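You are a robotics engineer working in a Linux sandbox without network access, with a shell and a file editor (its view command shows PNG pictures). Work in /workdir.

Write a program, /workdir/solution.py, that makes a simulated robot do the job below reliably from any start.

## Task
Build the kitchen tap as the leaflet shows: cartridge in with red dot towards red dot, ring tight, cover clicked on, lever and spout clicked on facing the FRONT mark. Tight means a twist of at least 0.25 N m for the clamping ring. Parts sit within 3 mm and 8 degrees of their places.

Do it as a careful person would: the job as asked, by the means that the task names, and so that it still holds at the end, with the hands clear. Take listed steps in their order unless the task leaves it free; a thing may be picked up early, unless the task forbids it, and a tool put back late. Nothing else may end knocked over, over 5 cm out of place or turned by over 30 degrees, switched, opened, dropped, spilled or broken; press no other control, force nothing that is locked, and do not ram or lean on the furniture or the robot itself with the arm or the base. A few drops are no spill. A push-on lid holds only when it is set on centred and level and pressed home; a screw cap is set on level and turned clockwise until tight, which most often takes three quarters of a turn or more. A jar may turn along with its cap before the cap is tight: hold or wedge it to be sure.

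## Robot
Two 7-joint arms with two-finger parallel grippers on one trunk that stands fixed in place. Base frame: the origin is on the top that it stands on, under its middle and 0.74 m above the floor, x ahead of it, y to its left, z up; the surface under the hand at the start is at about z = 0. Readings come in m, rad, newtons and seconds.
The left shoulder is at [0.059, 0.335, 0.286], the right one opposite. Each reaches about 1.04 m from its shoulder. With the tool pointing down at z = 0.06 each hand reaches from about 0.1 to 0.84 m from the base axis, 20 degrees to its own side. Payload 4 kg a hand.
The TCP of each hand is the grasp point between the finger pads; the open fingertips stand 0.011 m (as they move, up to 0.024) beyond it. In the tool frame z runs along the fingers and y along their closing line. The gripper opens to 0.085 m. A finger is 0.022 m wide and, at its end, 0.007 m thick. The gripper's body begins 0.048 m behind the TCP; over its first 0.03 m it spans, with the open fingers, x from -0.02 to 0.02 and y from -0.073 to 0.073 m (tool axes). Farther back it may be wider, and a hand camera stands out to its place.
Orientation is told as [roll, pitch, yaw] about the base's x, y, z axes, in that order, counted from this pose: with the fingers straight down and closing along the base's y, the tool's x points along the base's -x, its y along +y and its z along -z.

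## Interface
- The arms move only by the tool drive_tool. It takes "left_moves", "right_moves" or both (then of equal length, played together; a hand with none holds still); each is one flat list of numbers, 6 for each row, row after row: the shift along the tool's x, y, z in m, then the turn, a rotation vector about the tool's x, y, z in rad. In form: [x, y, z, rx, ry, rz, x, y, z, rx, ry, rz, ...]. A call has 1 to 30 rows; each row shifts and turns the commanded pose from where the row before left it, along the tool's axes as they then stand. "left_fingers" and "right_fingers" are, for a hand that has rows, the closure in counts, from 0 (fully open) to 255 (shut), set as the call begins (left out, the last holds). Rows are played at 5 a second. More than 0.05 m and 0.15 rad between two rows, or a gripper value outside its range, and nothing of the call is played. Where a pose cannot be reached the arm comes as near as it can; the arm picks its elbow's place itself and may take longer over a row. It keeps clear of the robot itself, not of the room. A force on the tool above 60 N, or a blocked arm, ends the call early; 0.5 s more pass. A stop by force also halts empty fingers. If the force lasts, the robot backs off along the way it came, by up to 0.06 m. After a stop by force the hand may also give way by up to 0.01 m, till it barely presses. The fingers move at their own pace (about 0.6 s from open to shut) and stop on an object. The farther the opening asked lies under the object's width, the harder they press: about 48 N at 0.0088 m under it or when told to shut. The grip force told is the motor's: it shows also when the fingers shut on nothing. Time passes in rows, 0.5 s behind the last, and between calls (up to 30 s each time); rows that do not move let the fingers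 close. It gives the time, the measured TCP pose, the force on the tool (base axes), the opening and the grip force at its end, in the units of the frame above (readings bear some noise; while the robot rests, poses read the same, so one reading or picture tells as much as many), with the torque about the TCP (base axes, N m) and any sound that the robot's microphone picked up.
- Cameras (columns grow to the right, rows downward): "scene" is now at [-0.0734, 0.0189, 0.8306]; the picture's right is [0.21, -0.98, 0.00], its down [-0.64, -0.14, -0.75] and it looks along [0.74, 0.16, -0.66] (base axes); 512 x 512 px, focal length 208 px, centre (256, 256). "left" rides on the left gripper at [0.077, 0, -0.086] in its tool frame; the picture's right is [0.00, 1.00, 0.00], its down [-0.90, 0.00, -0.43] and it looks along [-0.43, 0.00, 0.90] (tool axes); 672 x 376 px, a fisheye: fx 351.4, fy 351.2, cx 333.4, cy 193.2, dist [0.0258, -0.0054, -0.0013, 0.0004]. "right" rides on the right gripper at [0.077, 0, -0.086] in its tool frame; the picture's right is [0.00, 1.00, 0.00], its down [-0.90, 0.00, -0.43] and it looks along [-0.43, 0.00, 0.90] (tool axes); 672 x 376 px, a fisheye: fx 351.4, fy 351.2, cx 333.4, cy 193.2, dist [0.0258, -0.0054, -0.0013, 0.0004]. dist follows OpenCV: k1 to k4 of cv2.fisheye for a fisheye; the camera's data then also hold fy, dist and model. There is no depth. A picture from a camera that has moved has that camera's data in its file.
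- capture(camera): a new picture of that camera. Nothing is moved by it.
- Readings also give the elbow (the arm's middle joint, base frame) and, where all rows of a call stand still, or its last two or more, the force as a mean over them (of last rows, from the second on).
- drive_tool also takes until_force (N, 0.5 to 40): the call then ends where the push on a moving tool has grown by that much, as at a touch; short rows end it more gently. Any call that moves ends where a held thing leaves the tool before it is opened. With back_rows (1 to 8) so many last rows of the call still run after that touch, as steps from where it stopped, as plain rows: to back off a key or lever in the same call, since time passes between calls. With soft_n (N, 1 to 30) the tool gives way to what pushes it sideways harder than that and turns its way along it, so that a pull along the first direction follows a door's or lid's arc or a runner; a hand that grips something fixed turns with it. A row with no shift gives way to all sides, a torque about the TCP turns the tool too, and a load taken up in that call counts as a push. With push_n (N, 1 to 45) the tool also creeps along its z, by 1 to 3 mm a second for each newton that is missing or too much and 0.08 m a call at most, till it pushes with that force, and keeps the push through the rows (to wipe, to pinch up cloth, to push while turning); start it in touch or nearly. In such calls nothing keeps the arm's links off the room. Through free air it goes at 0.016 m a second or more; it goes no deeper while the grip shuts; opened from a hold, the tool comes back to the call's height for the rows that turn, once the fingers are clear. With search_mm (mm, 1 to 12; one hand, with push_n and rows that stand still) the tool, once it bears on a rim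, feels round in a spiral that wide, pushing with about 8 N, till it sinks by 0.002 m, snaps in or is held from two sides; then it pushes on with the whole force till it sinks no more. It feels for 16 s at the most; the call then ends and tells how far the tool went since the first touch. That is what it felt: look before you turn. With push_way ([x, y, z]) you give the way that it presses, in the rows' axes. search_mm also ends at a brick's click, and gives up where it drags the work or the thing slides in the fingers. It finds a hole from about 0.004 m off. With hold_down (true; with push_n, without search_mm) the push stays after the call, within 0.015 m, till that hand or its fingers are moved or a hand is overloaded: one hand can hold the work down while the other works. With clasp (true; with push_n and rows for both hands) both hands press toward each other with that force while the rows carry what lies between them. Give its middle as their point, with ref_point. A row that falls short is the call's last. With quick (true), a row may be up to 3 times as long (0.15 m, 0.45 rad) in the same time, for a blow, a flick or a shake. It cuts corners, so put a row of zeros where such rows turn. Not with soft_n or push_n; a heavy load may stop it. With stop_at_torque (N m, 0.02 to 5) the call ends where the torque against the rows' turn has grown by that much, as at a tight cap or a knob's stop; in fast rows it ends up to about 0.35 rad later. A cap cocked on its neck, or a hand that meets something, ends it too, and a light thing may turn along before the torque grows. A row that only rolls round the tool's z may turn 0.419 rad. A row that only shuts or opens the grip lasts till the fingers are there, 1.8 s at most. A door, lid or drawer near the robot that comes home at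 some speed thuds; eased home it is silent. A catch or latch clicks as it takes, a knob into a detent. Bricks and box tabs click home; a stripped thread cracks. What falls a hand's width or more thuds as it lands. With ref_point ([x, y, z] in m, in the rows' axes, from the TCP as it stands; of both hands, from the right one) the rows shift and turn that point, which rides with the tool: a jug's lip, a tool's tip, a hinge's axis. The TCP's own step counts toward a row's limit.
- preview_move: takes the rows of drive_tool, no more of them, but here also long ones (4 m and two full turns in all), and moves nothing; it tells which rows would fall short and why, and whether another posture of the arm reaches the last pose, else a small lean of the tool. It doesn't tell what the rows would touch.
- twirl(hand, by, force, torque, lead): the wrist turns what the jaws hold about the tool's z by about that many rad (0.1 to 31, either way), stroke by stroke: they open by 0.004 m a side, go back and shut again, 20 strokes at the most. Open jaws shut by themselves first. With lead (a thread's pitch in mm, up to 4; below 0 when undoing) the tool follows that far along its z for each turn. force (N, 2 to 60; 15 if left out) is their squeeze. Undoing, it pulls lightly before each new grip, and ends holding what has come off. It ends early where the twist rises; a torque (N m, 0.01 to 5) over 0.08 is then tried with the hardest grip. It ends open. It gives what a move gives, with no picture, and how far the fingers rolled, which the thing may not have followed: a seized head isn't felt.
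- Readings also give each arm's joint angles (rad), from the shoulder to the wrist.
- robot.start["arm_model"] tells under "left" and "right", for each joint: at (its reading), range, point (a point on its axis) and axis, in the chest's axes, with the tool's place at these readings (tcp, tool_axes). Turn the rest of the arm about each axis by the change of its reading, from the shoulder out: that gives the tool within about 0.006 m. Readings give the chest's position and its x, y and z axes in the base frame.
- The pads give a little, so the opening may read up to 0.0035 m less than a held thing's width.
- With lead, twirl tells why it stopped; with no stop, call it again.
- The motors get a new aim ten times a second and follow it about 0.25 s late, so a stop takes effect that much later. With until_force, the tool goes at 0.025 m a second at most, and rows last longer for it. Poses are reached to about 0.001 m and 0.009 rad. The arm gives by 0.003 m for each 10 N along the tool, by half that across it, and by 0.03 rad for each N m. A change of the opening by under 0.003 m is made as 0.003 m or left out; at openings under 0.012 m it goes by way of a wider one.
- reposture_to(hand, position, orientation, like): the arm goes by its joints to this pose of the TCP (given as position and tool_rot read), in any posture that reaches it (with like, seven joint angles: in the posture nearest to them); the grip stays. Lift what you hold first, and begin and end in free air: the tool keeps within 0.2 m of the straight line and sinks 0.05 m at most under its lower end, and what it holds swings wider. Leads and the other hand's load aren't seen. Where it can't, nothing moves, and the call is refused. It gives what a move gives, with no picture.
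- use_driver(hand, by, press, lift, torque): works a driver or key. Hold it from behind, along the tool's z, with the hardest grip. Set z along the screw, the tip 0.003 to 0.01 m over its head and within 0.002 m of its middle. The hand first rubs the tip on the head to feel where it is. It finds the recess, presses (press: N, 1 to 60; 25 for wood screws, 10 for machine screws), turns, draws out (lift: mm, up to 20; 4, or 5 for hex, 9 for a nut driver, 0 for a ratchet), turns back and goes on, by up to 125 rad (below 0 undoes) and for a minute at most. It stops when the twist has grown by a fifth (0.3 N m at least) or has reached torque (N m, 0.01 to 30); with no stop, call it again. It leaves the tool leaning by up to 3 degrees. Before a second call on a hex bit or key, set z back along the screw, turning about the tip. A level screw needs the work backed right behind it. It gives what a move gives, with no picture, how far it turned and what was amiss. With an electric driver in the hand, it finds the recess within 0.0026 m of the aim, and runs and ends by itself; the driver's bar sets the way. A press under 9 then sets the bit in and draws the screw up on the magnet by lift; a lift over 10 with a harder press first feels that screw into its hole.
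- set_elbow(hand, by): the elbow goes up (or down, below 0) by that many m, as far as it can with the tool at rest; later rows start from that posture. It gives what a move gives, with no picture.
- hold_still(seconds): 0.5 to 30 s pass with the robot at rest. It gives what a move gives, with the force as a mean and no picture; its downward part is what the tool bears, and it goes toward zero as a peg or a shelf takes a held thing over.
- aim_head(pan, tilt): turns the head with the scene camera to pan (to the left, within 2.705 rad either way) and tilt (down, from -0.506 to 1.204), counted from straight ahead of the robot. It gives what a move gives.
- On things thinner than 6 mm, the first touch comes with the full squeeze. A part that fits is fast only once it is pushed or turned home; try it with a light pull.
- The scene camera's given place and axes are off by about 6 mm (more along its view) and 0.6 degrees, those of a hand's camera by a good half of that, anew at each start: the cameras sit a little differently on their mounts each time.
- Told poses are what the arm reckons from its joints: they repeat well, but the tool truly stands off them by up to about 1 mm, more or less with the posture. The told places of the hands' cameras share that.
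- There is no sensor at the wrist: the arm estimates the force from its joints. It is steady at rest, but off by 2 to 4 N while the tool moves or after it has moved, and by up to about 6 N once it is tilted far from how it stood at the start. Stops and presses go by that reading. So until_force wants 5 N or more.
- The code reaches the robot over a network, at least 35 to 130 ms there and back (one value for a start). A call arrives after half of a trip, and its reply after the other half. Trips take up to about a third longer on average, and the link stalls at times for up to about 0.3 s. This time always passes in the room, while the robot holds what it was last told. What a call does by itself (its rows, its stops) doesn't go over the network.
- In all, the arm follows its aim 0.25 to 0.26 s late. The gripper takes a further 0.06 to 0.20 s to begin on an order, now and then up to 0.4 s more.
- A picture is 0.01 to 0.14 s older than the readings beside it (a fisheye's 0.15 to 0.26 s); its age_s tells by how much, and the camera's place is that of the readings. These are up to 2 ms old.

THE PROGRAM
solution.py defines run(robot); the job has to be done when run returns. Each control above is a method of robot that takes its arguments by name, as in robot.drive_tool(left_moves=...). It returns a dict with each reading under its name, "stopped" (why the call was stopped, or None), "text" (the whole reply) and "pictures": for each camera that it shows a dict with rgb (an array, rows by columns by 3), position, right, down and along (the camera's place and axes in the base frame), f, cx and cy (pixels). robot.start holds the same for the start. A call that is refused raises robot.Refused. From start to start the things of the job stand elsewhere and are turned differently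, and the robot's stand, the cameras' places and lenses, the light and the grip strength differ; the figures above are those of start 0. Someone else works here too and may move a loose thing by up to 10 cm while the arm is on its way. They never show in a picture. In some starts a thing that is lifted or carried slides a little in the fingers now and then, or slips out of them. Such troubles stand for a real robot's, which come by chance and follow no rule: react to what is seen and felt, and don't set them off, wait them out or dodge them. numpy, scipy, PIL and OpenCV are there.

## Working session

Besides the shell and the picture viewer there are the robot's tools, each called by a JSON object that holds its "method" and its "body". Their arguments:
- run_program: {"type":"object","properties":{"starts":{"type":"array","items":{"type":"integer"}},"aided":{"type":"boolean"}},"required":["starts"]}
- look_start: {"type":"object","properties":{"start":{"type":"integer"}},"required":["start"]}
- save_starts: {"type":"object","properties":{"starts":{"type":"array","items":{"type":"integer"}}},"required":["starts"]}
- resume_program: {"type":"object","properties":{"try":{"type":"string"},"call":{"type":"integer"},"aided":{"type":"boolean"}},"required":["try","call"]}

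Start 0 reads:
t: 0.0
left_position: [0.4245, 0.1761, 0.3098]
left_tool_rot: [0.0, 0.0, 0.0]
left_ft_force: [0.0, 0.0, 0.0]
left_ft_torque: [0.0, 0.0, 0.0]
left_finger_gap: 0.0852
left_finger_force: 0.0
left_joint angles: [-0.145, 0.291, -0.716, 1.583, 0.194, 1.34, 2.546]
left_elbow: [0.1748, 0.3539, 0.69]
right_position: [0.4914, -0.2321, 0.2663]
right_tool_rot: [0.0, -0.002, -0.002]
right_ft_force: [0.0, 0.0, 0.0]
right_ft_torque: [0.0, 0.0, 0.0]
right_finger_gap: 0.0852
right_finger_force: 0.0
right_joint angles: [-0.433, 0.567, -1.068, 1.532, 0.504, 1.342, 2.456]
right_elbow: [0.257, -0.4309, 0.6439]
chest position: [0.0002, -0.0, 0.2858]
chest axes: [[1.0, -0.0004, 0.0], [0.0004, 1.0, 0.0], [0.0, 0.0, 1.0]]
head pan, tilt: [0.215, 0.719]
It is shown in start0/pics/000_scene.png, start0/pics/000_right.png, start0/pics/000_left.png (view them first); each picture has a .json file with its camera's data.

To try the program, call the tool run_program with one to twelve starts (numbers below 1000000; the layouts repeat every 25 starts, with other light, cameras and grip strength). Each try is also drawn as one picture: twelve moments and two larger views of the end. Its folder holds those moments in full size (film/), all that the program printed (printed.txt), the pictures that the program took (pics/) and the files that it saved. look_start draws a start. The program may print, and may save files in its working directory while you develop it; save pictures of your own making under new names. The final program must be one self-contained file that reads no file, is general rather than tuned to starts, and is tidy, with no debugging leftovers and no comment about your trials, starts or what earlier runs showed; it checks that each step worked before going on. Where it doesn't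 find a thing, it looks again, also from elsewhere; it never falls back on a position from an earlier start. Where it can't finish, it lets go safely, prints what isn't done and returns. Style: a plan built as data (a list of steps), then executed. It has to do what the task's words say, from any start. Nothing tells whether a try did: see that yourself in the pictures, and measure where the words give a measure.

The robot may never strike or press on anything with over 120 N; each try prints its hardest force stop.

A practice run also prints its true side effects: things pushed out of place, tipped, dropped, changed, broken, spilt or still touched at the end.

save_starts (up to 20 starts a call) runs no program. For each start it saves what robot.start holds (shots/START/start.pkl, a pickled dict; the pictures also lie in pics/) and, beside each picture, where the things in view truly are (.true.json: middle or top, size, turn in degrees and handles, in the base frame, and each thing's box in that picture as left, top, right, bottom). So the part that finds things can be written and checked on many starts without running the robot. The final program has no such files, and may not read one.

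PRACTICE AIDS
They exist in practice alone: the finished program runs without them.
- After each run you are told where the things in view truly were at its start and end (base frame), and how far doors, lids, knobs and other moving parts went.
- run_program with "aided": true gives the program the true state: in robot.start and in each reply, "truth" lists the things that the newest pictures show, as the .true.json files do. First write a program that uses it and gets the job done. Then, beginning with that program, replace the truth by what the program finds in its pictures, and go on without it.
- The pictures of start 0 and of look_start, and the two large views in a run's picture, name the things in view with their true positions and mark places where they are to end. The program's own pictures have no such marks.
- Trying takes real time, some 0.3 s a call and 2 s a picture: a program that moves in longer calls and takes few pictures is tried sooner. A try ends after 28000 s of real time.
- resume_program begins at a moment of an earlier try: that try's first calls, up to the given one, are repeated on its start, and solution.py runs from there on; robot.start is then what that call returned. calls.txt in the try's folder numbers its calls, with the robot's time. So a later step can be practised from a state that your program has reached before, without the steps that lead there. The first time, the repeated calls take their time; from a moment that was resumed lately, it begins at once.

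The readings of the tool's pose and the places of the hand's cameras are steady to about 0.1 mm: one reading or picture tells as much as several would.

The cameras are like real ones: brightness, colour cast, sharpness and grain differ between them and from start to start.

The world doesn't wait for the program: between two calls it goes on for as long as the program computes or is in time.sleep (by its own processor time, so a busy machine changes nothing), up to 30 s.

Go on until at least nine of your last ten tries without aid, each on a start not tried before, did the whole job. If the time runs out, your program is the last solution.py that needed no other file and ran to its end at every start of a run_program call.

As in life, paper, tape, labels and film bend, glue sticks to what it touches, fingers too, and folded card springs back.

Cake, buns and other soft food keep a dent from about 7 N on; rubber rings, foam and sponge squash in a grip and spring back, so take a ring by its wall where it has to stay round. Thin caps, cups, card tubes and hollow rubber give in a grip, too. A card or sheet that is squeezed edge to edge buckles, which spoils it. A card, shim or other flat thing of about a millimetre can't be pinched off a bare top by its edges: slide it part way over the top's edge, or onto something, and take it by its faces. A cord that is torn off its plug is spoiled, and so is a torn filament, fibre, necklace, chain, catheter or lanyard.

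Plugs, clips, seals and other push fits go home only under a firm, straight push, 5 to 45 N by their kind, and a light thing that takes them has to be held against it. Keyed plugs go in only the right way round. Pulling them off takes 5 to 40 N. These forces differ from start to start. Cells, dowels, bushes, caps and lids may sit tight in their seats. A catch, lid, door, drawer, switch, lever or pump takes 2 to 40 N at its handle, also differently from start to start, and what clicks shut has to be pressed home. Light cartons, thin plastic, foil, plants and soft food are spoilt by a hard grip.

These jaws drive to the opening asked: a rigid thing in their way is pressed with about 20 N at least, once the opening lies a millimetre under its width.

```bash
cd /workdir; ls -laR . | head -60; cat start0/pics/*.json
```

```text
.:
total 16
drwxr-xr-x  4 agent agent 4096 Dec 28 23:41 .
drwxr-xr-x 22 root  root  4096 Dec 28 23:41 ..
drwxr-xr-x  2 agent agent 4096 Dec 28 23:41 pics
drwxr-xr-x  3 agent agent 4096 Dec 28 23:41 start0

./pics:
total 8
drwxr-xr-x 2 agent agent 4096 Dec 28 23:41 .
drwxr-xr-x 4 agent agent 4096 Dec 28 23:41 ..

./start0:
total 12
drwxr-xr-x 3 agent agent 4096 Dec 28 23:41 .
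drwxr-xr-x 4 agent agent 4096 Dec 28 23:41 ..
drwxr-xr-x 2 agent agent 4096 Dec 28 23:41 pics

./start0/pics:
total 1080
drwxr-xr-x 2 agent agent   4096 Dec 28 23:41 .
drwxr-xr-x 3 agent agent   4096 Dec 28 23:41 ..
-rw-r--r-- 1 agent agent    271 Jan  1  1970 000_left.json
-rw-r--r-- 1 agent agent 294127 Jan  1  1970 000_left.png
-rw-r--r-- 1 agent agent    275 Jan  1  1970 000_right.json
-rw-r--r-- 1 agent agent 361148 Jan  1  1970 000_right.png
-rw-r--r-- 1 agent agent    198 Jan  1  1970 000_scene.json
-rw-r--r-- 1 agent agent 424723 Jan  1  1970 000_scene.png
{"position": [0.3487, 0.1758, 0.3961], "right": [0.001, 1.0, -0.001], "down": [0.9026, -0.0005, 0.4303], "along": [0.4303, -0.0013, -0.9026], "f": 351.4, "cx": 333.4, "cy": 193.2, "fy": 351.2, "dist": [0.0258, -0.0054, -0.0013, 0.0004], "model": "fisheye", "age_s": 0.18}{"position": [0.4144, -0.2325, 0.3518], "right": [0.0022, 1.0, -0.0011], "down": [0.9019, -0.0015, 0.4319], "along": [0.4319, -0.0021, -0.9019], "f": 351.4, "cx": 333.4, "cy": 193.2, "fy": 351.2, "dist": [0.0258, -0.0054, -0.0013, 0.0004], "model": "fisheye", "age_s": 0.201}{"position": [-0.0734, 0.0189, 0.8306], "right": [0.2128, -0.9771, 0.0], "down": [-0.643, -0.1401, -0.7529], "along": [0.7357, 0.1603, -0.6581], "f": 207.9, "cx": 256.0, "cy": 256.0, "age_s": 0.037}
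```

View /workdir/start0/pics/000_scene.png

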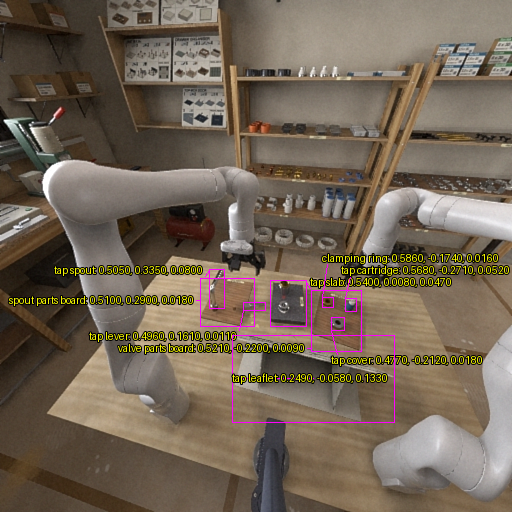

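View /workdir/start0/pics/000_right.png

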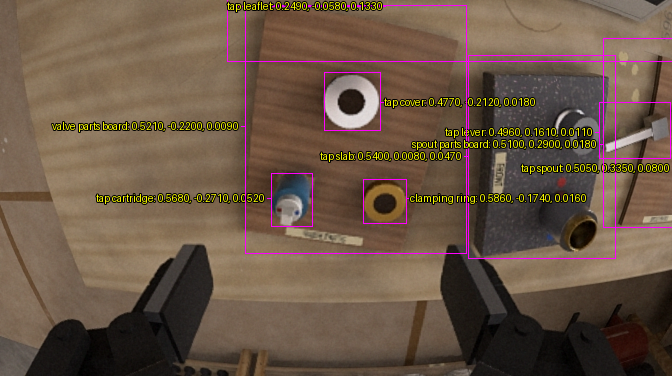

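View /workdir/start0/pics/000_left.png

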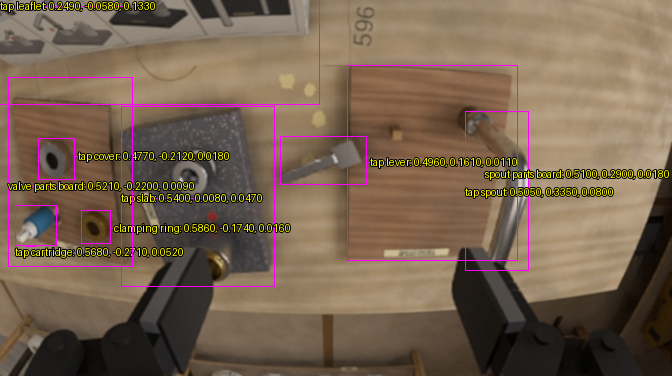

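{"method": "save_starts", "body": {"starts": [0,1,2,3,4,5,6,7,8,9,10,11,12]}}

```text
shots/0: start.pkl, pics/000_scene.true.json, pics/000_right.true.json, pics/000_left.true.json
shots/1: start.pkl, pics/000_scene.true.json, pics/000_right.true.json, pics/000_left.true.json
shots/2: start.pkl, pics/000_scene.true.json, pics/000_right.true.json, pics/000_left.true.json
shots/3: start.pkl, pics/000_scene.true.json, pics/000_right.true.json, pics/000_left.true.json
shots/4: start.pkl, pics/000_scene.true.json, pics/000_right.true.json, pics/000_left.true.json
shots/5: start.pkl, pics/000_scene.true.json, pics/000_right.true.json, pics/000_left.true.json
shots/6: start.pkl, pics/000_scene.true.json, pics/000_right.true.json, pics/000_left.true.json
shots/7: start.pkl, pics/000_scene.true.json, pics/000_right.true.json, pics/000_left.true.json
shots/8: start.pkl, pics/000_scene.true.json, pics/000_right.true.json, pics/000_left.true.json
shots/9: start.pkl, pics/000_scene.true.json, pics/000_right.true.json, pics/000_left.true.json
shots/10: start.pkl, pics/000_scene.true.json, pics/000_right.true.json, pics/000_left.true.json
shots/11: start.pkl, pics/000_scene.true.json, pics/000_right.true.json, pics/000_left.true.json
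shots/12: start.pkl, pics/000_scene.true.json, pics/000_right.true.json, pics/000_left.true.json
```

```bash
cd /workdir; ls -R shots | head -40; nproc; free -g; python3 -c "import cv2, scipy, numpy; print(cv2.__version__, scipy.__version__, numpy.__version__)"; pip list 2>/dev/null
```

```text
shots:
0
1
10
11
12
2
3
4
5
6
7
8
9

shots/0:
pics
start.pkl

shots/0/pics:
000_left.json
000_left.png
000_left.true.json
000_right.json
000_right.png
000_right.true.json
000_scene.json
000_scene.png
000_scene.true.json

shots/1:
pics
start.pkl

shots/1/pics:
000_left.json
000_left.png
000_left.true.json
000_right.json
000_right.png
2
               total        used        free      shared  buff/cache   available
Mem:               3           0           3           0           0           3
Swap:              0           0           0
4.12.0 1.16.1 2.3.5
```

```bash
cd /workdir; cat shots/0/pics/000_scene.true.json; echo; python3 -c "
import pickle
d=pickle.load(open('shots/0/start.pkl','rb'))
for k,v in d.items():
    if k=='pictures':
        for c,p in v.items(): print(c,{a:(b if a!='rgb' else b.shape) for a,b in p.items()})
    else: print(k,repr(v))
"
python3 - <<'E'
import json,glob
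for s in range(13):
    d={}
    for c in ['scene','left','right']:
        t=json.load(open(f'/workdir/shots/{s}/pics/000_{c}.true.json'))
        print(type(t)) if s==0 else None
    print(s, json.dumps(json.load(open(f'/workdir/shots/{s}/pics/000_scene.true.json')))[:100])
E
```

```text
{"time_s": 0.0, "things": [{"name": "tap slab", "centre": [0.54, 0.008, 0.047], "size": [0.21, 0.15, 0.094], "yaw": 6.0, "tilt": 0, "foot_top_z": [0.0, 0.094], "box": [270, 280, 306, 326]}, {"name": "tap cartridge", "centre": [0.568, -0.271, 0.052], "size": [0.035, 0.035, 0.077], "yaw": 80.0, "tilt": 0, "foot_top_z": [0.013, 0.09], "box": [345, 298, 356, 311]}, {"name": "clamping ring", "centre": [0.586, -0.174, 0.016], "size": [0.046, 0.046, 0.014], "yaw": -144.0, "tilt": 0, "foot_top_z": [0.009, 0.023], "box": [322, 297, 333, 307]}, {"name": "tap cover", "centre": [0.477, -0.212, 0.018], "size": [0.052, 0.052, 0.018], "yaw": 80.0, "tilt": 0, "foot_top_z": [0.009, 0.027], "box": [331, 317, 344, 330]}, {"name": "tap lever", "centre": [0.496, 0.161, 0.011], "size": [0.026, 0.103, 0.023], "yaw": 26.0, "tilt": 17, "foot_top_z": [-0.015, 0.037], "box": [243, 302, 265, 310]}, {"name": "tap spout", "centre": [0.505, 0.335, 0.08], "size": [0.03, 0.154, 0.144], "yaw": 90.0, "tilt": 3, "foot_top_z": [0.005, 0.156], "box": [209, 269, 224, 308]}, {"name": "valve parts board", "centre": [0.521, -0.22, 0.009], "size": [0.19, 0.25, 0.018], "yaw": 80.0, "tilt": 0, "foot_top_z": [0.0, 0.018], "box": [311, 290, 361, 351]}, {"name": "spout parts board", "centre": [0.51, 0.29, 0.018], "size": [0.19, 0.25, 0.035], "yaw": 90.0, "tilt": 0, "foot_top_z": [0.0, 0.035], "box": [200, 278, 254, 326]}, {"name": "tap leaflet", "centre": [0.249, -0.058, 0.133], "size": [0.42, 0.193, 0.265], "yaw": 88.0, "tilt": 0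, "foot_top_z": [0.0, 0.265], "box": [232, 335, 394, 422]}]}
stopped None
text 't: 0.0\nleft_position: [0.4245, 0.1761, 0.3098]\nleft_tool_rot: [0.0, 0.0, 0.0]\nleft_ft_force: [0.0, 0.0, 0.0]\nleft_ft_torque: [0.0, 0.0, 0.0]\nleft_finger_gap: 0.0852\nleft_finger_force: 0.0\nleft_joint angles: [-0.145, 0.291, -0.716, 1.583, 0.194, 1.34, 2.546]\nleft_elbow: [0.1748, 0.3539, 0.69]\nright_position: [0.4914, -0.2321, 0.2663]\nright_tool_rot: [0.0, -0.002, -0.002]\nright_ft_force: [0.0, 0.0, 0.0]\nright_ft_torque: [0.0, 0.0, 0.0]\nright_finger_gap: 0.0852\nright_finger_force: 0.0\nright_joint angles: [-0.433, 0.567, -1.068, 1.532, 0.504, 1.342, 2.456]\nright_elbow: [0.257, -0.4309, 0.6439]\nchest position: [0.0002, -0.0, 0.2858]\nchest axes: [[1.0, -0.0004, 0.0], [0.0004, 1.0, 0.0], [0.0, 0.0, 1.0]]\nhead pan, tilt: [0.215, 0.719]'
t 0.0
left_position [0.4245, 0.1761, 0.3098]
left_tool_rot [0.0, 0.0, 0.0]
left_ft_force [0.0, 0.0, 0.0]
left_ft_torque [0.0, 0.0, 0.0]
left_finger_gap 0.0852
left_finger_force 0.0
left_joint angles [-0.145, 0.291, -0.716, 1.583, 0.194, 1.34, 2.546]
left_elbow [0.1748, 0.3539, 0.69]
right_position [0.4914, -0.2321, 0.2663]
right_tool_rot [0.0, -0.002, -0.002]
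right_ft_force [0.0, 0.0, 0.0]
right_ft_torque [0.0, 0.0, 0.0]
right_finger_gap 0.0852
right_finger_force 0.0
right_joint angles [-0.433, 0.567, -1.068, 1.532, 0.504, 1.342, 2.456]
right_elbow [0.257, -0.4309, 0.6439]
chest position [0.0002, -0.0, 0.2858]
chest axes [[1.0, -0.0004, 0.0], [0.0004, 1.0, 0.0], [0.0, 0.0, 1.0]]
head pan, tilt [0.215, 0.719]
scene {'position': array([-0.0734,  0.0189,  0.8306]), 'right': array([ 0.2128, -0.9771,  0.    ]), 'down': array([-0.643 , -0.1401, -0.7529]), 'along': array([ 0.7357,  0.1603, -0.6581]), 'f': 207.9, 'cx': 256.0, 'cy': 256.0, 'age_s': 0.037, 'rgb': (512, 512, 3)}
right {'position': array([ 0.4144, -0.2325,  0.3518]), 'right': array([ 0.0022,  1.    , -0.0011]), 'down': array([ 0.9019, -0.0015,  0.4319]), 'along': array([ 0.4319, -0.0021, -0.9019]), 'f': 351.4, 'cx': 333.4, 'cy': 193.2, 'fy': 351.2, 'dist': array([ 0.0258, -0.0054, -0.0013,  0.0004]), 'model': 'fisheye', 'age_s': 0.201, 'rgb': (376, 672, 3)}
left {'position': array([0.3487, 0.1758, 0.3961]), 'right': array([ 0.001,  1.   , -0.001]), 'down': array([ 9.026e-01, -5.000e-04,  4.303e-01]), 'along': array([ 0.4303, -0.0013, -0.9026]), 'f': 351.4, 'cx': 333.4, 'cy': 193.2, 'fy': 351.2, 'dist': array([ 0.0258, -0.0054, -0.0013,  0.0004]), 'model': 'fisheye', 'age_s': 0.18, 'rgb': (376, 672, 3)}
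arm_model {'left': {'at': [-0.14451, 0.2913, -0.71541, 1.58319, 0.19443, 1.33989, 2.54696], 'range': [[-3.05433, 3.05433], [-2.19911, 2.19911], [-3.05433, 3.05433], [0.03491, 2.53073], [-3.05433, 3.05433], [-2.04204, 2.04204], [-3.05433, 3.05433]], 'point': [[0.06, 0.33, -0.1283], [0.0592, 0.3353, 0.0], [0.1181, 0.3503, 0.2015], [0.1746, 0.3537, 0.4043], [0.3394, 0.2346, 0.3578], [0.4247, 0.1767, 0.3336], [0.4246, 0.1765, 0.1661]], 'axis': [[0.0, 0.0, -1.0], [-0.1439, 0.9896, 0.0], [0.2842, 0.0413, 0.9579], [0.5131, 0.8374, -0.1884], [0.8063, -0.5455, -0.2287], [0.5603, 0.8283, -0.0003], [-0.0001, -0.0002, -1.0]], 'slides': [False, False, False, False, False, False, False], 'tcp': [0.4246, 0.1765, 0.0241], 'tool_axes': [[-1.0, 0.0001, 0.0001], [0.0001, 1.0, -0.0003], [-0.0001, -0.0002, -1.0]]}, 'right': {'at': [-0.43302, 0.56653, -1.06867, 1.53188, 0.50527, 1.34251, 2.45585], 'range': [[-3.05433, 3.05433], [-2.19911, 2.19911], [-3.05433, 3.05433], [0.03491, 2.53073], [-3.05433, 3.05433], [-2.04204, 2.04204], [-3.05433, 3.05433]], 'point': [[0.06, -0.33, -0.1283], [0.0577, -0.3349, 0.0], [0.1576, -0.388, 0.1775], [0.2571, -0.4307, 0.358], [0.4114, -0.2975, 0.3141], [0.4913, -0.2321, 0.2902], [0.4914, -0.232, 0.1227]], 'axis': [[0.0, 0.0, 1.0], [0.4196, 0.9077, 0.0], [-0.4872, 0.2252, -0.8437], [-0.4694, 0.7472, 0.4705], [-0.7548, -0.6161, 0.2254], [-0.6326, 0.7745, -0.0011], [-0.0015, 0.0002, 1.0]], 'slides': [False, False, False, False, False, False, False], 'tcp': [0.4916, -0.232, -0.0193], 'tool_axes': [[-1.0, 0.0009, -0.0015], [0.0009, 1.0, -0.0002], [0.0015, -0.0002, -1.0]]}}
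<class 'dict'>
<class 'dict'>
<class 'dict'>
0 {"time_s": 0.0, "things": [{"name": "tap slab", "centre": [0.54, 0.008, 0.047], "size": [0.21, 0.15,
1 {"time_s": 0.0, "things": [{"name": "tap slab", "centre": [0.462, 0.017, 0.047], "size": [0.21, 0.15
2 {"time_s": 0.0, "things": [{"name": "tap slab", "centre": [0.492, -0.009, 0.047], "size": [0.21, 0.1
3 {"time_s": 0.0, "things": [{"name": "tap slab", "centre": [0.468, 0.001, 0.047], "size": [0.21, 0.15
4 {"time_s": 0.0, "things": [{"name": "tap slab", "centre": [0.5, -0.008, 0.047], "size": [0.21, 0.15,
5 {"time_s": 0.0, "things": [{"name": "tap slab", "centre": [0.469, 0.031, 0.047], "size": [0.21, 0.15
6 {"time_s": 0.0, "things": [{"name": "tap slab", "centre": [0.441, 0.07, 0.047], "size": [0.21, 0.15,
7 {"time_s": 0.0, "things": [{"name": "tap slab", "centre": [0.419, 0.071, 0.047], "size": [0.21, 0.15
8 {"time_s": 0.0, "things": [{"name": "tap slab", "centre": [0.453, 0.046, 0.047], "size": [0.21, 0.15
9 {"time_s": 0.0, "things": [{"name": "tap slab", "centre": [0.523, -0.01, 0.047], "size": [0.21, 0.15
10 {"time_s": 0.0, "things": [{"name": "tap slab", "centre": [0.421, 0.0, 0.047], "size": [0.21, 0.15, 
11 {"time_s": 0.0, "things": [{"name": "tap slab", "centre": [0.521, -0.018, 0.047], "size": [0.21, 0.1
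12 {"time_s": 0.0, "things": [{"name": "tap slab", "centre": [0.472, 0.066, 0.047], "size": [0.21, 0.15
```

{"method": "save_starts", "body": {"starts": [13,14,15,16,17,18,19,20,21,22,23,24]}}

```text
shots/13: start.pkl, pics/000_scene.true.json, pics/000_right.true.json, pics/000_left.true.json
shots/14: start.pkl, pics/000_scene.true.json, pics/000_right.true.json, pics/000_left.true.json
shots/15: start.pkl, pics/000_scene.true.json, pics/000_right.true.json, pics/000_left.true.json
shots/16: start.pkl, pics/000_scene.true.json, pics/000_right.true.json, pics/000_left.true.json
shots/17: start.pkl, pics/000_scene.true.json, pics/000_right.true.json, pics/000_left.true.json
shots/18: start.pkl, pics/000_scene.true.json, pics/000_right.true.json, pics/000_left.true.json
shots/19: start.pkl, pics/000_scene.true.json, pics/000_right.true.json, pics/000_left.true.json
shots/20: start.pkl, pics/000_scene.true.json, pics/000_right.true.json, pics/000_left.true.json
shots/21: start.pkl, pics/000_scene.true.json, pics/000_right.true.json, pics/000_left.true.json
shots/22: start.pkl, pics/000_scene.true.json, pics/000_right.true.json, pics/000_left.true.json
shots/23: start.pkl, pics/000_scene.true.json, pics/000_right.true.json, pics/000_left.true.json
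shots/24: start.pkl, pics/000_scene.true.json, pics/000_right.true.json, pics/000_left.true.json
```

```bash
cd /workdir; python3 - <<'E'
import json,glob,pickle
for s in range(25):
    try: t=json.load(open(f'/workdir/shots/{s}/pics/000_scene.true.json'))
    except: continue
    d=pickle.load(open(f'shots/{s}/start.pkl','rb'))
    print('---',s,d['left_position'],d['left_tool_rot'],d['right_position'],d['right_tool_rot'],d['chest position'],d['head pan, tilt'])
    print('   ',' | '.join(f"{x['name'].replace('tap ','').replace(' parts board','B').replace('clamping ','')} {x['centre']} y{x['yaw']:.0f}"+(f" t{x['tilt']}" if x['tilt'] else '') for x in t['things']))
E
```

```text
--- 0 [0.4245, 0.1761, 0.3098] [0.0, 0.0, 0.0] [0.4914, -0.2321, 0.2663] [0.0, -0.002, -0.002] [0.0002, -0.0, 0.2858] [0.215, 0.719]
    slab [0.54, 0.008, 0.047] y6 | cartridge [0.568, -0.271, 0.052] y80 | ring [0.586, -0.174, 0.016] y-144 | cover [0.477, -0.212, 0.018] y80 | lever [0.496, 0.161, 0.011] y26 t17 | spout [0.505, 0.335, 0.08] y90 t3 | valveB [0.521, -0.22, 0.009] y80 | spoutB [0.51, 0.29, 0.018] y90 | leaflet [0.249, -0.058, 0.133] y88
--- 1 [0.4851, 0.2457, 0.3247] [0.0, -0.002, 0.0] [0.4866, -0.242, 0.3234] [0.0, 0.0, 0.0] [-0.0, 0.0001, 0.2858] [-0.127, 1.033]
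    slab [0.462, 0.017, 0.047] y-58 | cartridge [0.277, -0.245, 0.052] y41 | ring [0.34, -0.19, 0.016] y41 | cover [0.237, -0.162, 0.018] y-54 | lever [0.582, 0.171, 0.029] y42 t2 | spout [0.656, 0.223, 0.08] y42 t3 | leaflet [0.339, 0.255, 0.133] y43 | spoutB [0.626, 0.189, 0.018] y42 | valveB [0.272, -0.176, 0.009] y41
--- 2 [0.4292, 0.165, 0.3559] [0.0, 0.0, 0.0] [0.4775, -0.2595, 0.3109] [0.0, 0.0, 0.0] [0.0001, -0.0, 0.2858] [-0.077, 0.89]
    slab [0.492, -0.009, 0.047] y36 | cartridge [0.277, -0.248, 0.052] y41 | ring [0.34, -0.193, 0.016] y41 | cover [0.254, -0.143, 0.018] y61 | lever [0.615, 0.189, 0.029] y50 t2 | spout [0.681, 0.251, 0.08] y50 t3 | leaflet [0.315, 0.225, 0.133] y44 | valveB [0.272, -0.179, 0.009] y41 | spoutB [0.656, 0.213, 0.018] y50
--- 3 [0.4298, 0.1633, 0.3349] [0.0, 0.0, 0.0] [0.4892, -0.2374, 0.2913] [0.002, -0.002, -0.002] [0.0, 0.0001, 0.2859] [0.11, 0.902]
    slab [0.468, 0.001, 0.047] y43 | cartridge [0.315, -0.215, 0.052] y45 | ring [0.374, -0.155, 0.016] y45 | cover [0.274, -0.114, 0.018] y45 | lever [0.583, 0.178, 0.015] y-52 t13 | spout [0.67, 0.244, 0.08] y56 t3 | leaflet [0.34, 0.277, 0.133] y41 | valveB [0.306, -0.146, 0.009] y45 | spoutB [0.649, 0.204, 0.018] y56
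--- 4 [0.4352, 0.1494, 0.3027] [0.0, 0.0, 0.0] [0.4233, -0.179, 0.3608] [0.0, 0.0, 0.0] [0.0, 0.0002, 0.2857] [0.023, 0.944]
    slab [0.5, -0.008, 0.047] y64 | cartridge [0.285, -0.215, 0.052] y-58 | ring [0.355, -0.171, 0.016] y-137 | cover [0.256, -0.125, 0.018] y33 | lever [0.593, 0.178, 0.029] y45 t2 | spout [0.665, 0.233, 0.08] y45 t3 | leaflet [0.272, 0.192, 0.133] y45 | spoutB [0.636, 0.198, 0.018] y45 | valveB [0.28, -0.163, 0.009] y33
--- 5 [0.495, 0.2242, 0.2605] [-0.002, -0.002, 0.0] [0.4355, -0.1474, 0.3115] [0.0, -0.002, 0.0] [-0.0, 0.0, 0.2857] [0.014, 1.007]
    slab [0.469, 0.031, 0.047] y-50 | cartridge [0.285, -0.221, 0.052] y42 | ring [0.347, -0.165, 0.016] y42 | cover [0.269, -0.126, 0.018] y-14 | lever [0.617, 0.186, 0.029] y52 t2 | spout [0.682, 0.25, 0.08] y52 t3 | leaflet [0.314, 0.246, 0.133] y46 | spoutB [0.658, 0.212, 0.018] y52 | valveB [0.279, -0.152, 0.009] y42
--- 6 [0.4561, 0.2959, 0.3413] [0.002, -0.002, 0.002] [0.4389, -0.1373, 0.2776] [0.0, 0.0, 0.0] [0.0, -0.0, 0.2859] [0.105, 1.005]
    slab [0.441, 0.07, 0.047] y133 | cartridge [0.224, -0.129, 0.035] y-4 t73 | ring [0.29, -0.131, 0.016] y-164 | cover [0.213, -0.09, 0.018] y47 | lever [0.581, 0.231, 0.029] y52 t2 | spout [0.646, 0.295, 0.08] y52 t3 | leaflet [0.287, 0.284, 0.133] y45 | valveB [0.246, -0.123, 0.009] y47 | spoutB [0.622, 0.257, 0.018] y52
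--- 7 [0.4847, 0.2456, 0.2755] [0.0, 0.0, 0.0] [0.4988, -0.3352, 0.2757] [0.0, 0.0, 0.0] [0.0001, -0.0001, 0.2858] [-0.051, 0.913]
    slab [0.419, 0.071, 0.047] y-133 | cartridge [0.268, -0.178, 0.052] y47 | ring [0.325, -0.117, 0.016] y47 | cover [0.223, -0.08, 0.018] y47 | lever [0.558, 0.193, 0.015] y64 t11 | spout [0.629, 0.269, 0.08] y45 t3 | leaflet [0.27, 0.272, 0.133] y40 | spoutB [0.601, 0.233, 0.018] y45 | valveB [0.256, -0.11, 0.009] y47
--- 8 [0.4961, 0.223, 0.3117] [-0.002, 0.0, 0.002] [0.4252, -0.1742, 0.3605] [0.0, 0.0, 0.0] [-0.0001, -0.0001, 0.2857] [-0.051, 0.929]
    slab [0.453, 0.046, 0.047] y60 | cartridge [0.276, -0.252, 0.052] y35 | ring [0.345, -0.203, 0.016] y35 | cover [0.253, -0.146, 0.018] y35 | lever [0.557, 0.192, 0.015] y-137 t11 | spout [0.665, 0.233, 0.08] y45 t3 | leaflet [0.344, 0.282, 0.133] y52 | spoutB [0.636, 0.198, 0.018] y45 | valveB [0.279, -0.183, 0.009] y35
--- 9 [0.4204, 0.1858, 0.3522] [0.0, 0.0, 0.0] [0.4404, -0.1315, 0.2983] [0.0, 0.0, 0.0] [-0.0001, 0.0001, 0.2858] [-0.026, 0.81]
    slab [0.523, -0.01, 0.047] y132 | cartridge [0.292, -0.234, 0.052] y52 | ring [0.345, -0.168, 0.016] y52 | cover [0.251, -0.129, 0.018] y-47 | lever [0.624, 0.208, 0.029] y40 t2 | spout [0.7, 0.258, 0.08] y40 t3 | leaflet [0.299, 0.237, 0.133] y46 | valveB [0.275, -0.167, 0.009] y52 | spoutB [0.669, 0.225, 0.018] y40
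--- 10 [0.4241, 0.1781, 0.3476] [0.0, -0.002, 0.0] [0.499, -0.3356, 0.2441] [0.001, 0.0, 0.0] [0.0001, -0.0, 0.2857] [-0.11, 0.932]
    slab [0.421, 0.0, 0.047] y43 | cartridge [0.228, -0.206, 0.052] y38 | ring [0.293, -0.165, 0.016] y-62 | cover [0.199, -0.102, 0.018] y38 | lever [0.478, 0.199, 0.015] y-178 t11 | spout [0.594, 0.233, 0.08] y45 t3 | leaflet [0.2, 0.198, 0.133] y47 | spoutB [0.566, 0.198, 0.018] y45 | valveB [0.226, -0.137, 0.009] y38
--- 11 [0.431, 0.1614, 0.3566] [0.0, -0.002, 0.0] [0.4122, -0.2038, 0.3591] [0.0, 0.0, 0.0] [-0.0001, -0.0, 0.2858] [-0.087, 1.045]
    slab [0.521, -0.018, 0.047] y-50 | cartridge [0.269, -0.243, 0.052] y42 | ring [0.331, -0.214, 0.016] y128 | cover [0.233, -0.141, 0.018] y42 | lever [0.61, 0.188, 0.029] y51 t2 | spout [0.676, 0.25, 0.08] y51 t3 | leaflet [0.304, 0.226, 0.133] y47 | valveB [0.263, -0.174, 0.009] y42 | spoutB [0.651, 0.212, 0.018] y51
--- 12 [0.4752, 0.2632, 0.3216] [0.0, 0.0, 0.0] [0.445, -0.1149, 0.2793] [0.0, 0.0, 0.0] [-0.0, -0.0002, 0.2856] [-0.192, 0.826]
    slab [0.472, 0.066, 0.047] y-51 | cartridge [0.279, -0.241, 0.052] y34 | ring [0.348, -0.194, 0.016] y34 | cover [0.249, -0.153, 0.018] y166 | lever [0.593, 0.178, 0.029] y45 t2 | spout [0.665, 0.233, 0.08] y45 t3 | leaflet [0.299, 0.224, 0.133] y47 | valveB [0.283, -0.172, 0.009] y34 | spoutB [0.636, 0.198, 0.018] y45
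--- 13 [0.432, 0.1572, 0.347] [0.0, 0.0, 0.0] [0.4911, -0.2317, 0.2657] [0.0, 0.0, 0.002] [-0.0002, -0.0001, 0.2859] [-0.031, 0.885]
    slab [0.484, 0.001, 0.047] y33 | cartridge [0.306, -0.21, 0.052] y45 | ring [0.366, -0.151, 0.016] y45 | cover [0.272, -0.129, 0.018] y22 | lever [0.599, 0.182, 0.029] y44 t2 | spout [0.672, 0.236, 0.08] y44 t3 | leaflet [0.359, 0.289, 0.133] y39 | valveB [0.297, -0.141, 0.009] y45 | spoutB [0.643, 0.201, 0.018] y44
--- 14 [0.419, 0.1888, 0.3592] [0.0, 0.0, 0.0] [0.3657, -0.0888, 0.3428] [-0.002, 0.0, -0.002] [-0.0002, -0.0001, 0.2858] [-0.017, 0.941]
    slab [0.442, 0.06, 0.047] y51 | cartridge [0.294, -0.221, 0.052] y48 | ring [0.335, -0.164, 0.016] y-175 | cover [0.248, -0.123, 0.018] y48 | lever [0.61, 0.2, 0.029] y38 t2 | spout [0.688, 0.246, 0.08] y38 t3 | leaflet [0.283, 0.203, 0.133] y44 | valveB [0.281, -0.153, 0.009] y48 | spoutB [0.655, 0.215, 0.018] y38
--- 15 [0.4214, 0.184, 0.3545] [0.0, 0.0, 0.0] [0.4435, -0.1223, 0.336] [0.0, -0.002, 0.0] [0.0001, -0.0001, 0.2857] [0.152, 0.864]
    slab [0.514, 0.029, 0.047] y-38 | cartridge [0.332, -0.214, 0.052] y52 | ring [0.384, -0.147, 0.016] y52 | cover [0.287, -0.109, 0.018] y48 | lever [0.611, 0.189, 0.029] y49 t2 | spout [0.679, 0.25, 0.08] y49 t3 | leaflet [0.312, 0.245, 0.133] y46 | valveB [0.315, -0.147, 0.009] y52 | spoutB [0.653, 0.213, 0.018] y50
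--- 16 [0.4284, 0.1665, 0.3359] [-0.002, 0.002, 0.0] [0.4796, -0.2565, 0.2894] [0.0, -0.002, -0.001] [-0.0, -0.0, 0.2858] [-0.01, 0.817]
    slab [0.507, -0.007, 0.047] y94 | cartridge [0.518, -0.305, 0.052] y95 | ring [0.511, -0.221, 0.016] y95 | cover [0.415, -0.271, 0.018] y95 | lever [0.44, 0.199, 0.029] y85 t2 | spout [0.46, 0.288, 0.08] y85 t3 | valveB [0.46, -0.267, 0.009] y95 | spoutB [0.46, 0.243, 0.018] y85 | leaflet [0.192, 0.003, 0.133] y89
--- 17 [0.5004, 0.213, 0.2675] [0.0, -0.004, 0.0] [0.4288, -0.1672, 0.3653] [0.0, 0.0, 0.0] [-0.0, -0.0, 0.2857] [-0.124, 0.935]
    slab [0.483, 0.006, 0.047] y-37 | cartridge [0.292, -0.228, 0.052] y37 | ring [0.357, -0.202, 0.016] y83 | cover [0.266, -0.122, 0.018] y37 | lever [0.578, 0.146, 0.015] y-1 t11 | spout [0.641, 0.216, 0.08] y49 t3 | leaflet [0.296, 0.233, 0.133] y44 | spoutB [0.616, 0.178, 0.018] y49 | valveB [0.293, -0.158, 0.009] y37
--- 18 [0.5067, 0.1963, 0.2739] [0.0, 0.0, 0.0] [0.4305, -0.1616, 0.3144] [0.0, 0.0, 0.0] [-0.0001, 0.0, 0.2855] [0.052, 0.972]
    slab [0.478, 0.017, 0.047] y-4 | cartridge [0.291, -0.226, 0.052] y43 | ring [0.348, -0.148, 0.016] y170 | cover [0.254, -0.124, 0.018] y43 | lever [0.597, 0.185, 0.015] y131 t11 | spout [0.665, 0.233, 0.08] y45 t3 | leaflet [0.375, 0.301, 0.133] y42 | spoutB [0.636, 0.198, 0.018] y45 | valveB [0.284, -0.157, 0.009] y43
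--- 19 [0.5021, 0.2086, 0.2832] [0.0, -0.002, 0.0] [0.4845, -0.2455, 0.3282] [0.0, 0.0, 0.0] [0.0001, -0.0001, 0.2857] [-0.014, 0.937]
    slab [0.504, -0.033, 0.047] y-64 | cartridge [0.275, -0.234, 0.052] y40 | ring [0.34, -0.181, 0.016] y40 | cover [0.247, -0.152, 0.018] y-151 | lever [0.601, 0.194, 0.029] y38 t2 | spout [0.679, 0.24, 0.08] y38 t3 | leaflet [0.267, 0.206, 0.133] y42 | spoutB [0.647, 0.209, 0.018] y38 | valveB [0.272, -0.165, 0.009] y40
--- 20 [0.4106, 0.208, 0.3537] [0.0, -0.002, 0.0] [0.4252, -0.1759, 0.3401] [0.002, -0.002, -0.004] [0.0002, -0.0002, 0.2859] [0.075, 1.03]
    slab [0.51, 0.005, 0.047] y73 | cartridge [0.516, -0.291, 0.052] y89 | ring [0.533, -0.224, 0.016] y111 | cover [0.416, -0.248, 0.018] y89 | lever [0.446, 0.217, 0.029] y86 t2 | spout [0.463, 0.306, 0.08] y86 t3 | valveB [0.461, -0.248, 0.009] y89 | spoutB [0.465, 0.261, 0.018] y86 | leaflet [0.205, -0.035, 0.133] y85
--- 21 [0.4183, 0.1908, 0.2814] [0.0, 0.0, -0.002] [0.4455, -0.1138, 0.3059] [0.0, 0.0, 0.0] [-0.0, -0.0, 0.2858] [0.019, 0.956]
    slab [0.46, 0.032, 0.047] y-8 | cartridge [0.306, -0.262, 0.052] y110 | ring [0.351, -0.176, 0.016] y57 | cover [0.244, -0.156, 0.018] y57 | lever [0.625, 0.215, 0.029] y41 t2 | spout [0.701, 0.265, 0.08] y41 t3 | leaflet [0.366, 0.286, 0.133] y46 | valveB [0.282, -0.181, 0.009] y57 | spoutB [0.67, 0.232, 0.018] y41
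--- 22 [0.4415, 0.131, 0.2753] [0.0, 0.0, 0.001] [0.4793, -0.2559, 0.313] [0.0, 0.0, 0.0] [0.0, 0.0001, 0.2857] [0.028, 0.953]
    slab [0.497, -0.052, 0.047] y-46 | cartridge [0.311, -0.234, 0.052] y54 | ring [0.361, -0.166, 0.016] y54 | cover [0.244, -0.155, 0.018] y-26 | lever [0.589, 0.165, 0.029] y47 t2 | spout [0.659, 0.223, 0.08] y47 t3 | leaflet [0.234, 0.172, 0.133] y46 | spoutB [0.632, 0.187, 0.018] y47 | valveB [0.292, -0.168, 0.009] y54
--- 23 [0.485, 0.2456, 0.3029] [-0.002, -0.002, 0.0] [0.4287, -0.165, 0.3505] [-0.002, 0.0, 0.0] [0.0, -0.0001, 0.2858] [-0.155, 0.827]
    slab [0.483, -0.023, 0.047] y-52 | cartridge [0.341, -0.293, 0.026] y57 t90 | ring [0.337, -0.174, 0.016] y54 | cover [0.231, -0.148, 0.018] y54 | lever [0.61, 0.195, 0.029] y43 t2 | spout [0.684, 0.248, 0.08] y43 t3 | leaflet [0.242, 0.17, 0.133] y42 | spoutB [0.654, 0.214, 0.018] y43 | valveB [0.267, -0.175, 0.009] y54
--- 24 [0.4813, 0.2529, 0.3001] [0.0, -0.001, 0.002] [0.4856, -0.2436, 0.2994] [0.0, 0.0, 0.0] [-0.0001, 0.0001, 0.2857] [0.131, 1.021]
    slab [0.47, 0.014, 0.047] y124 | cartridge [0.316, -0.226, 0.052] y54 | ring [0.366, -0.158, 0.016] y54 | cover [0.26, -0.133, 0.018] y54 | lever [0.593, 0.178, 0.029] y45 t2 | spout [0.665, 0.233, 0.08] y45 t3 | leaflet [0.269, 0.203, 0.133] y38 | spoutB [0.636, 0.198, 0.018] y45 | valveB [0.297, -0.16, 0.009] y54
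```

```bash
cd /workdir; mkdir -p tmp; python3 - <<'E'
import cv2, numpy as np
for g,ss in enumerate([range(0,4),range(4,8),[8,16,21,23]]):
    rows=[]
    for s in ss:
        a=cv2.imread(f'shots/{s}/pics/000_scene.png')[136:]
        l=cv2.imread(f'shots/{s}/pics/000_left.png');r=cv2.imread(f'shots/{s}/pics/000_right.png')
        rows.append(np.hstack([a,r,l]))
    cv2.imwrite(f'tmp/m{g}.png',np.vstack(rows))
E
```

```text
(no output)
```

View /workdir/tmp/m0.png

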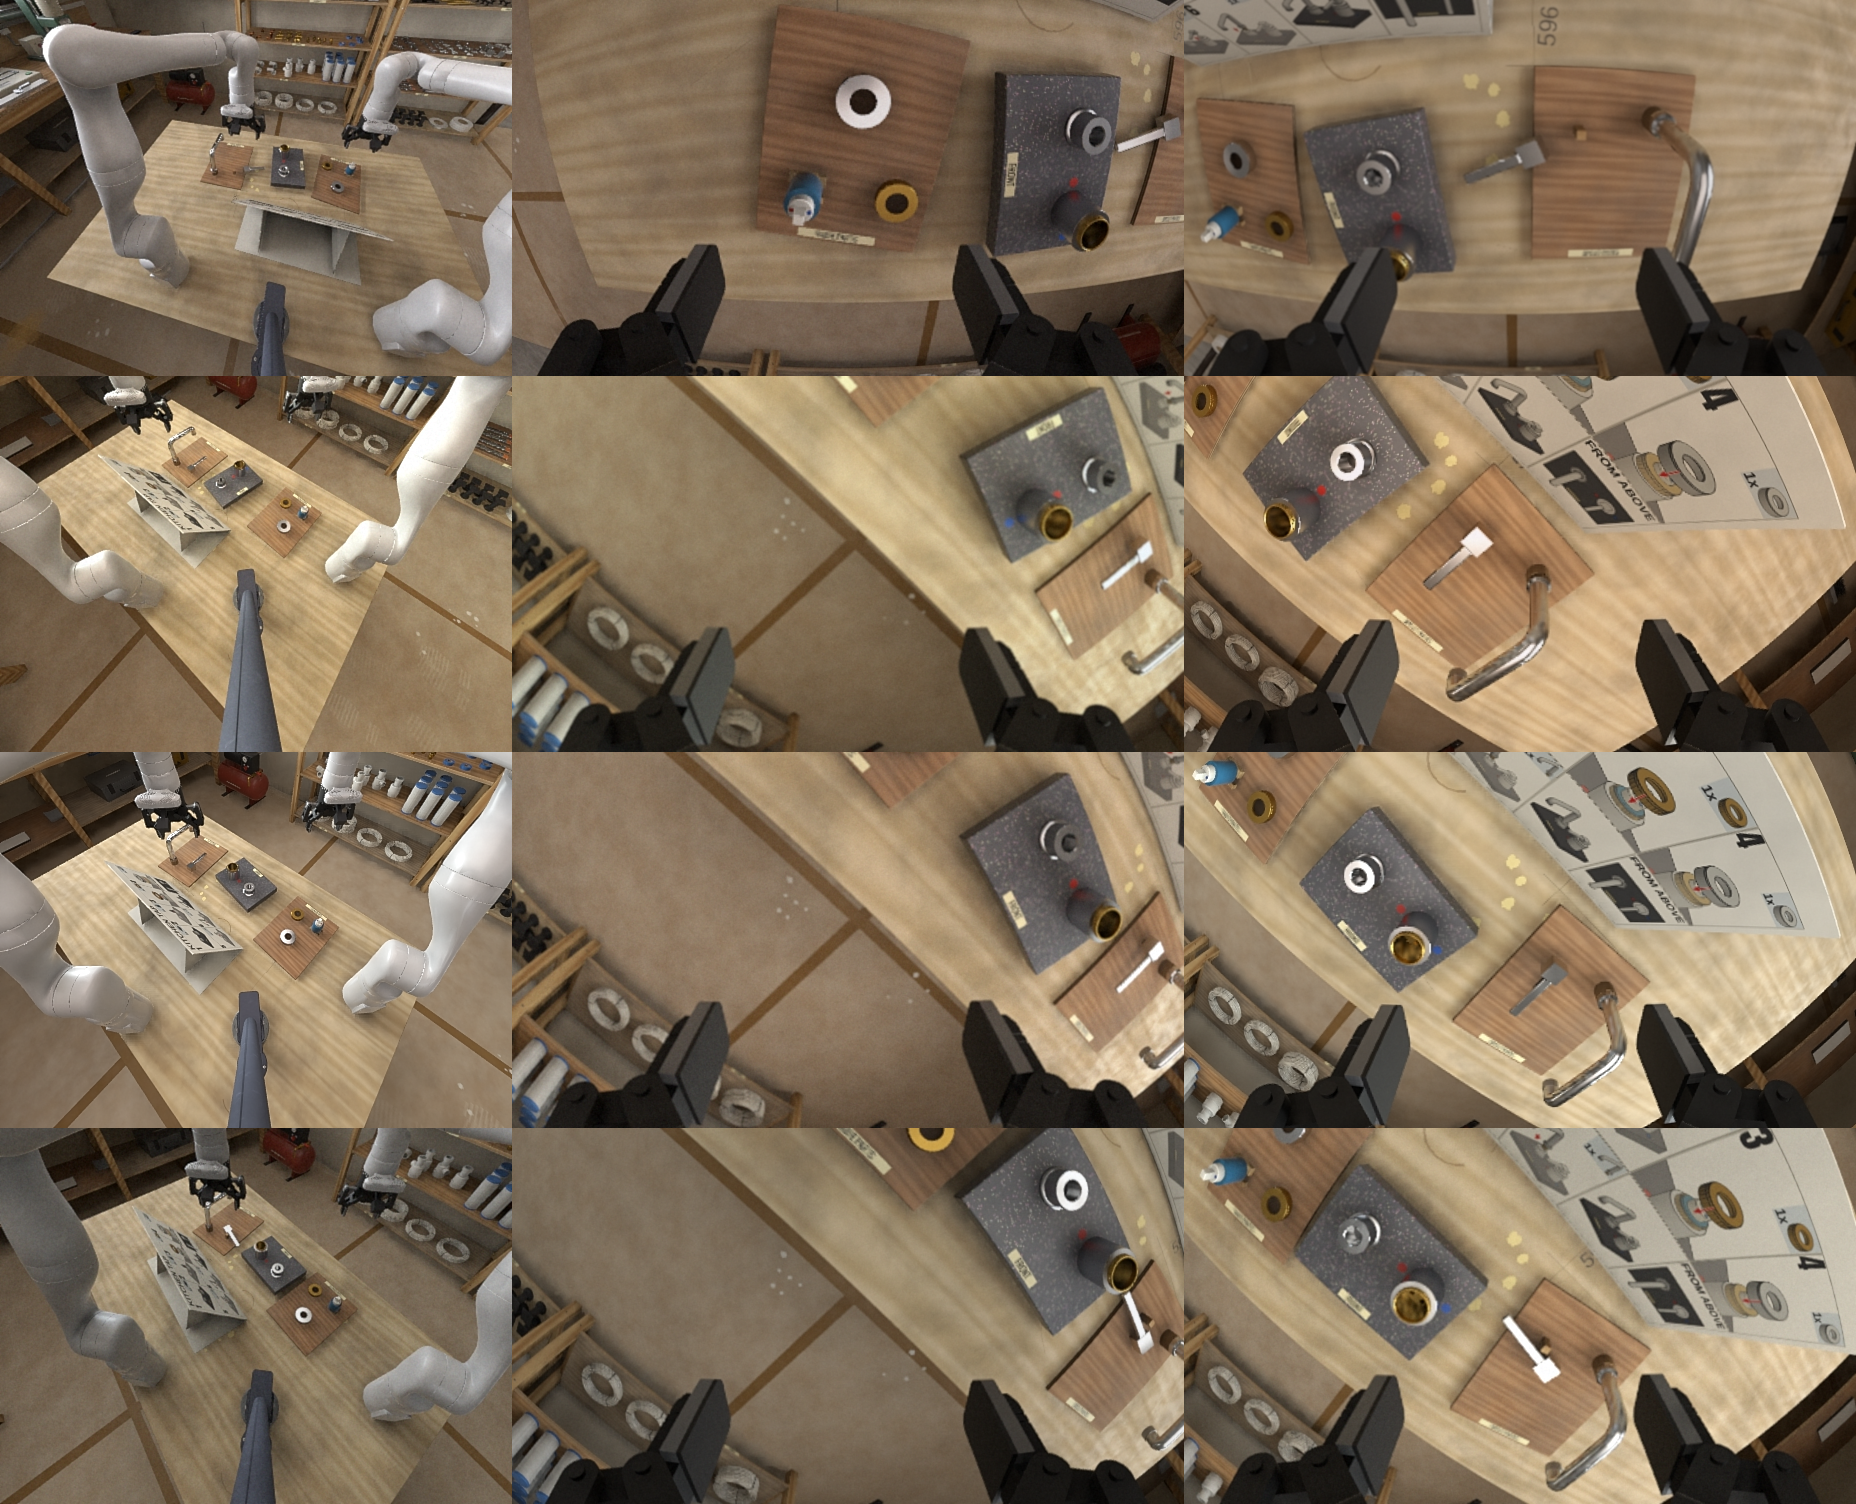

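{"method": "look_start", "body": {"start": 6}}

```text
t: 0.0
left_position: [0.4561, 0.2959, 0.3413]
left_tool_rot: [0.002, -0.002, 0.002]
left_ft_force: [0.0, 0.0, 0.0]
left_ft_torque: [0.0, 0.0, 0.0]
left_finger_gap: 0.085
left_finger_force: 0.1
left_joint angles: [2.302, -0.749, 1.375, 1.543, 0.745, 1.724, 2.285]
left_elbow: [0.2562, 0.5333, 0.5979]
right_position: [0.4389, -0.1373, 0.2776]
right_tool_rot: [0.0, 0.0, 0.0]
right_ft_force: [0.0, 0.0, 0.0]
right_ft_torque: [0.0, 0.0, 0.0]
right_finger_gap: 0.085
right_finger_force: 0.1
right_joint angles: [0.112, 0.351, -0.497, 1.574, 0.175, 1.26, 2.506]
right_elbow: [0.2019, -0.32, 0.6819]
chest position: [0.0, -0.0, 0.2859]
chest axes: [[1.0, 0.0, 0.0], [0.0, 1.0, 0.0], [0.0, 0.0, 1.0]]
head pan, tilt: [0.105, 1.005]
pictures: runs/003_start6/pics/000_scene.png, runs/003_start6/pics/000_right.png, runs/003_start6/pics/000_left.png
```

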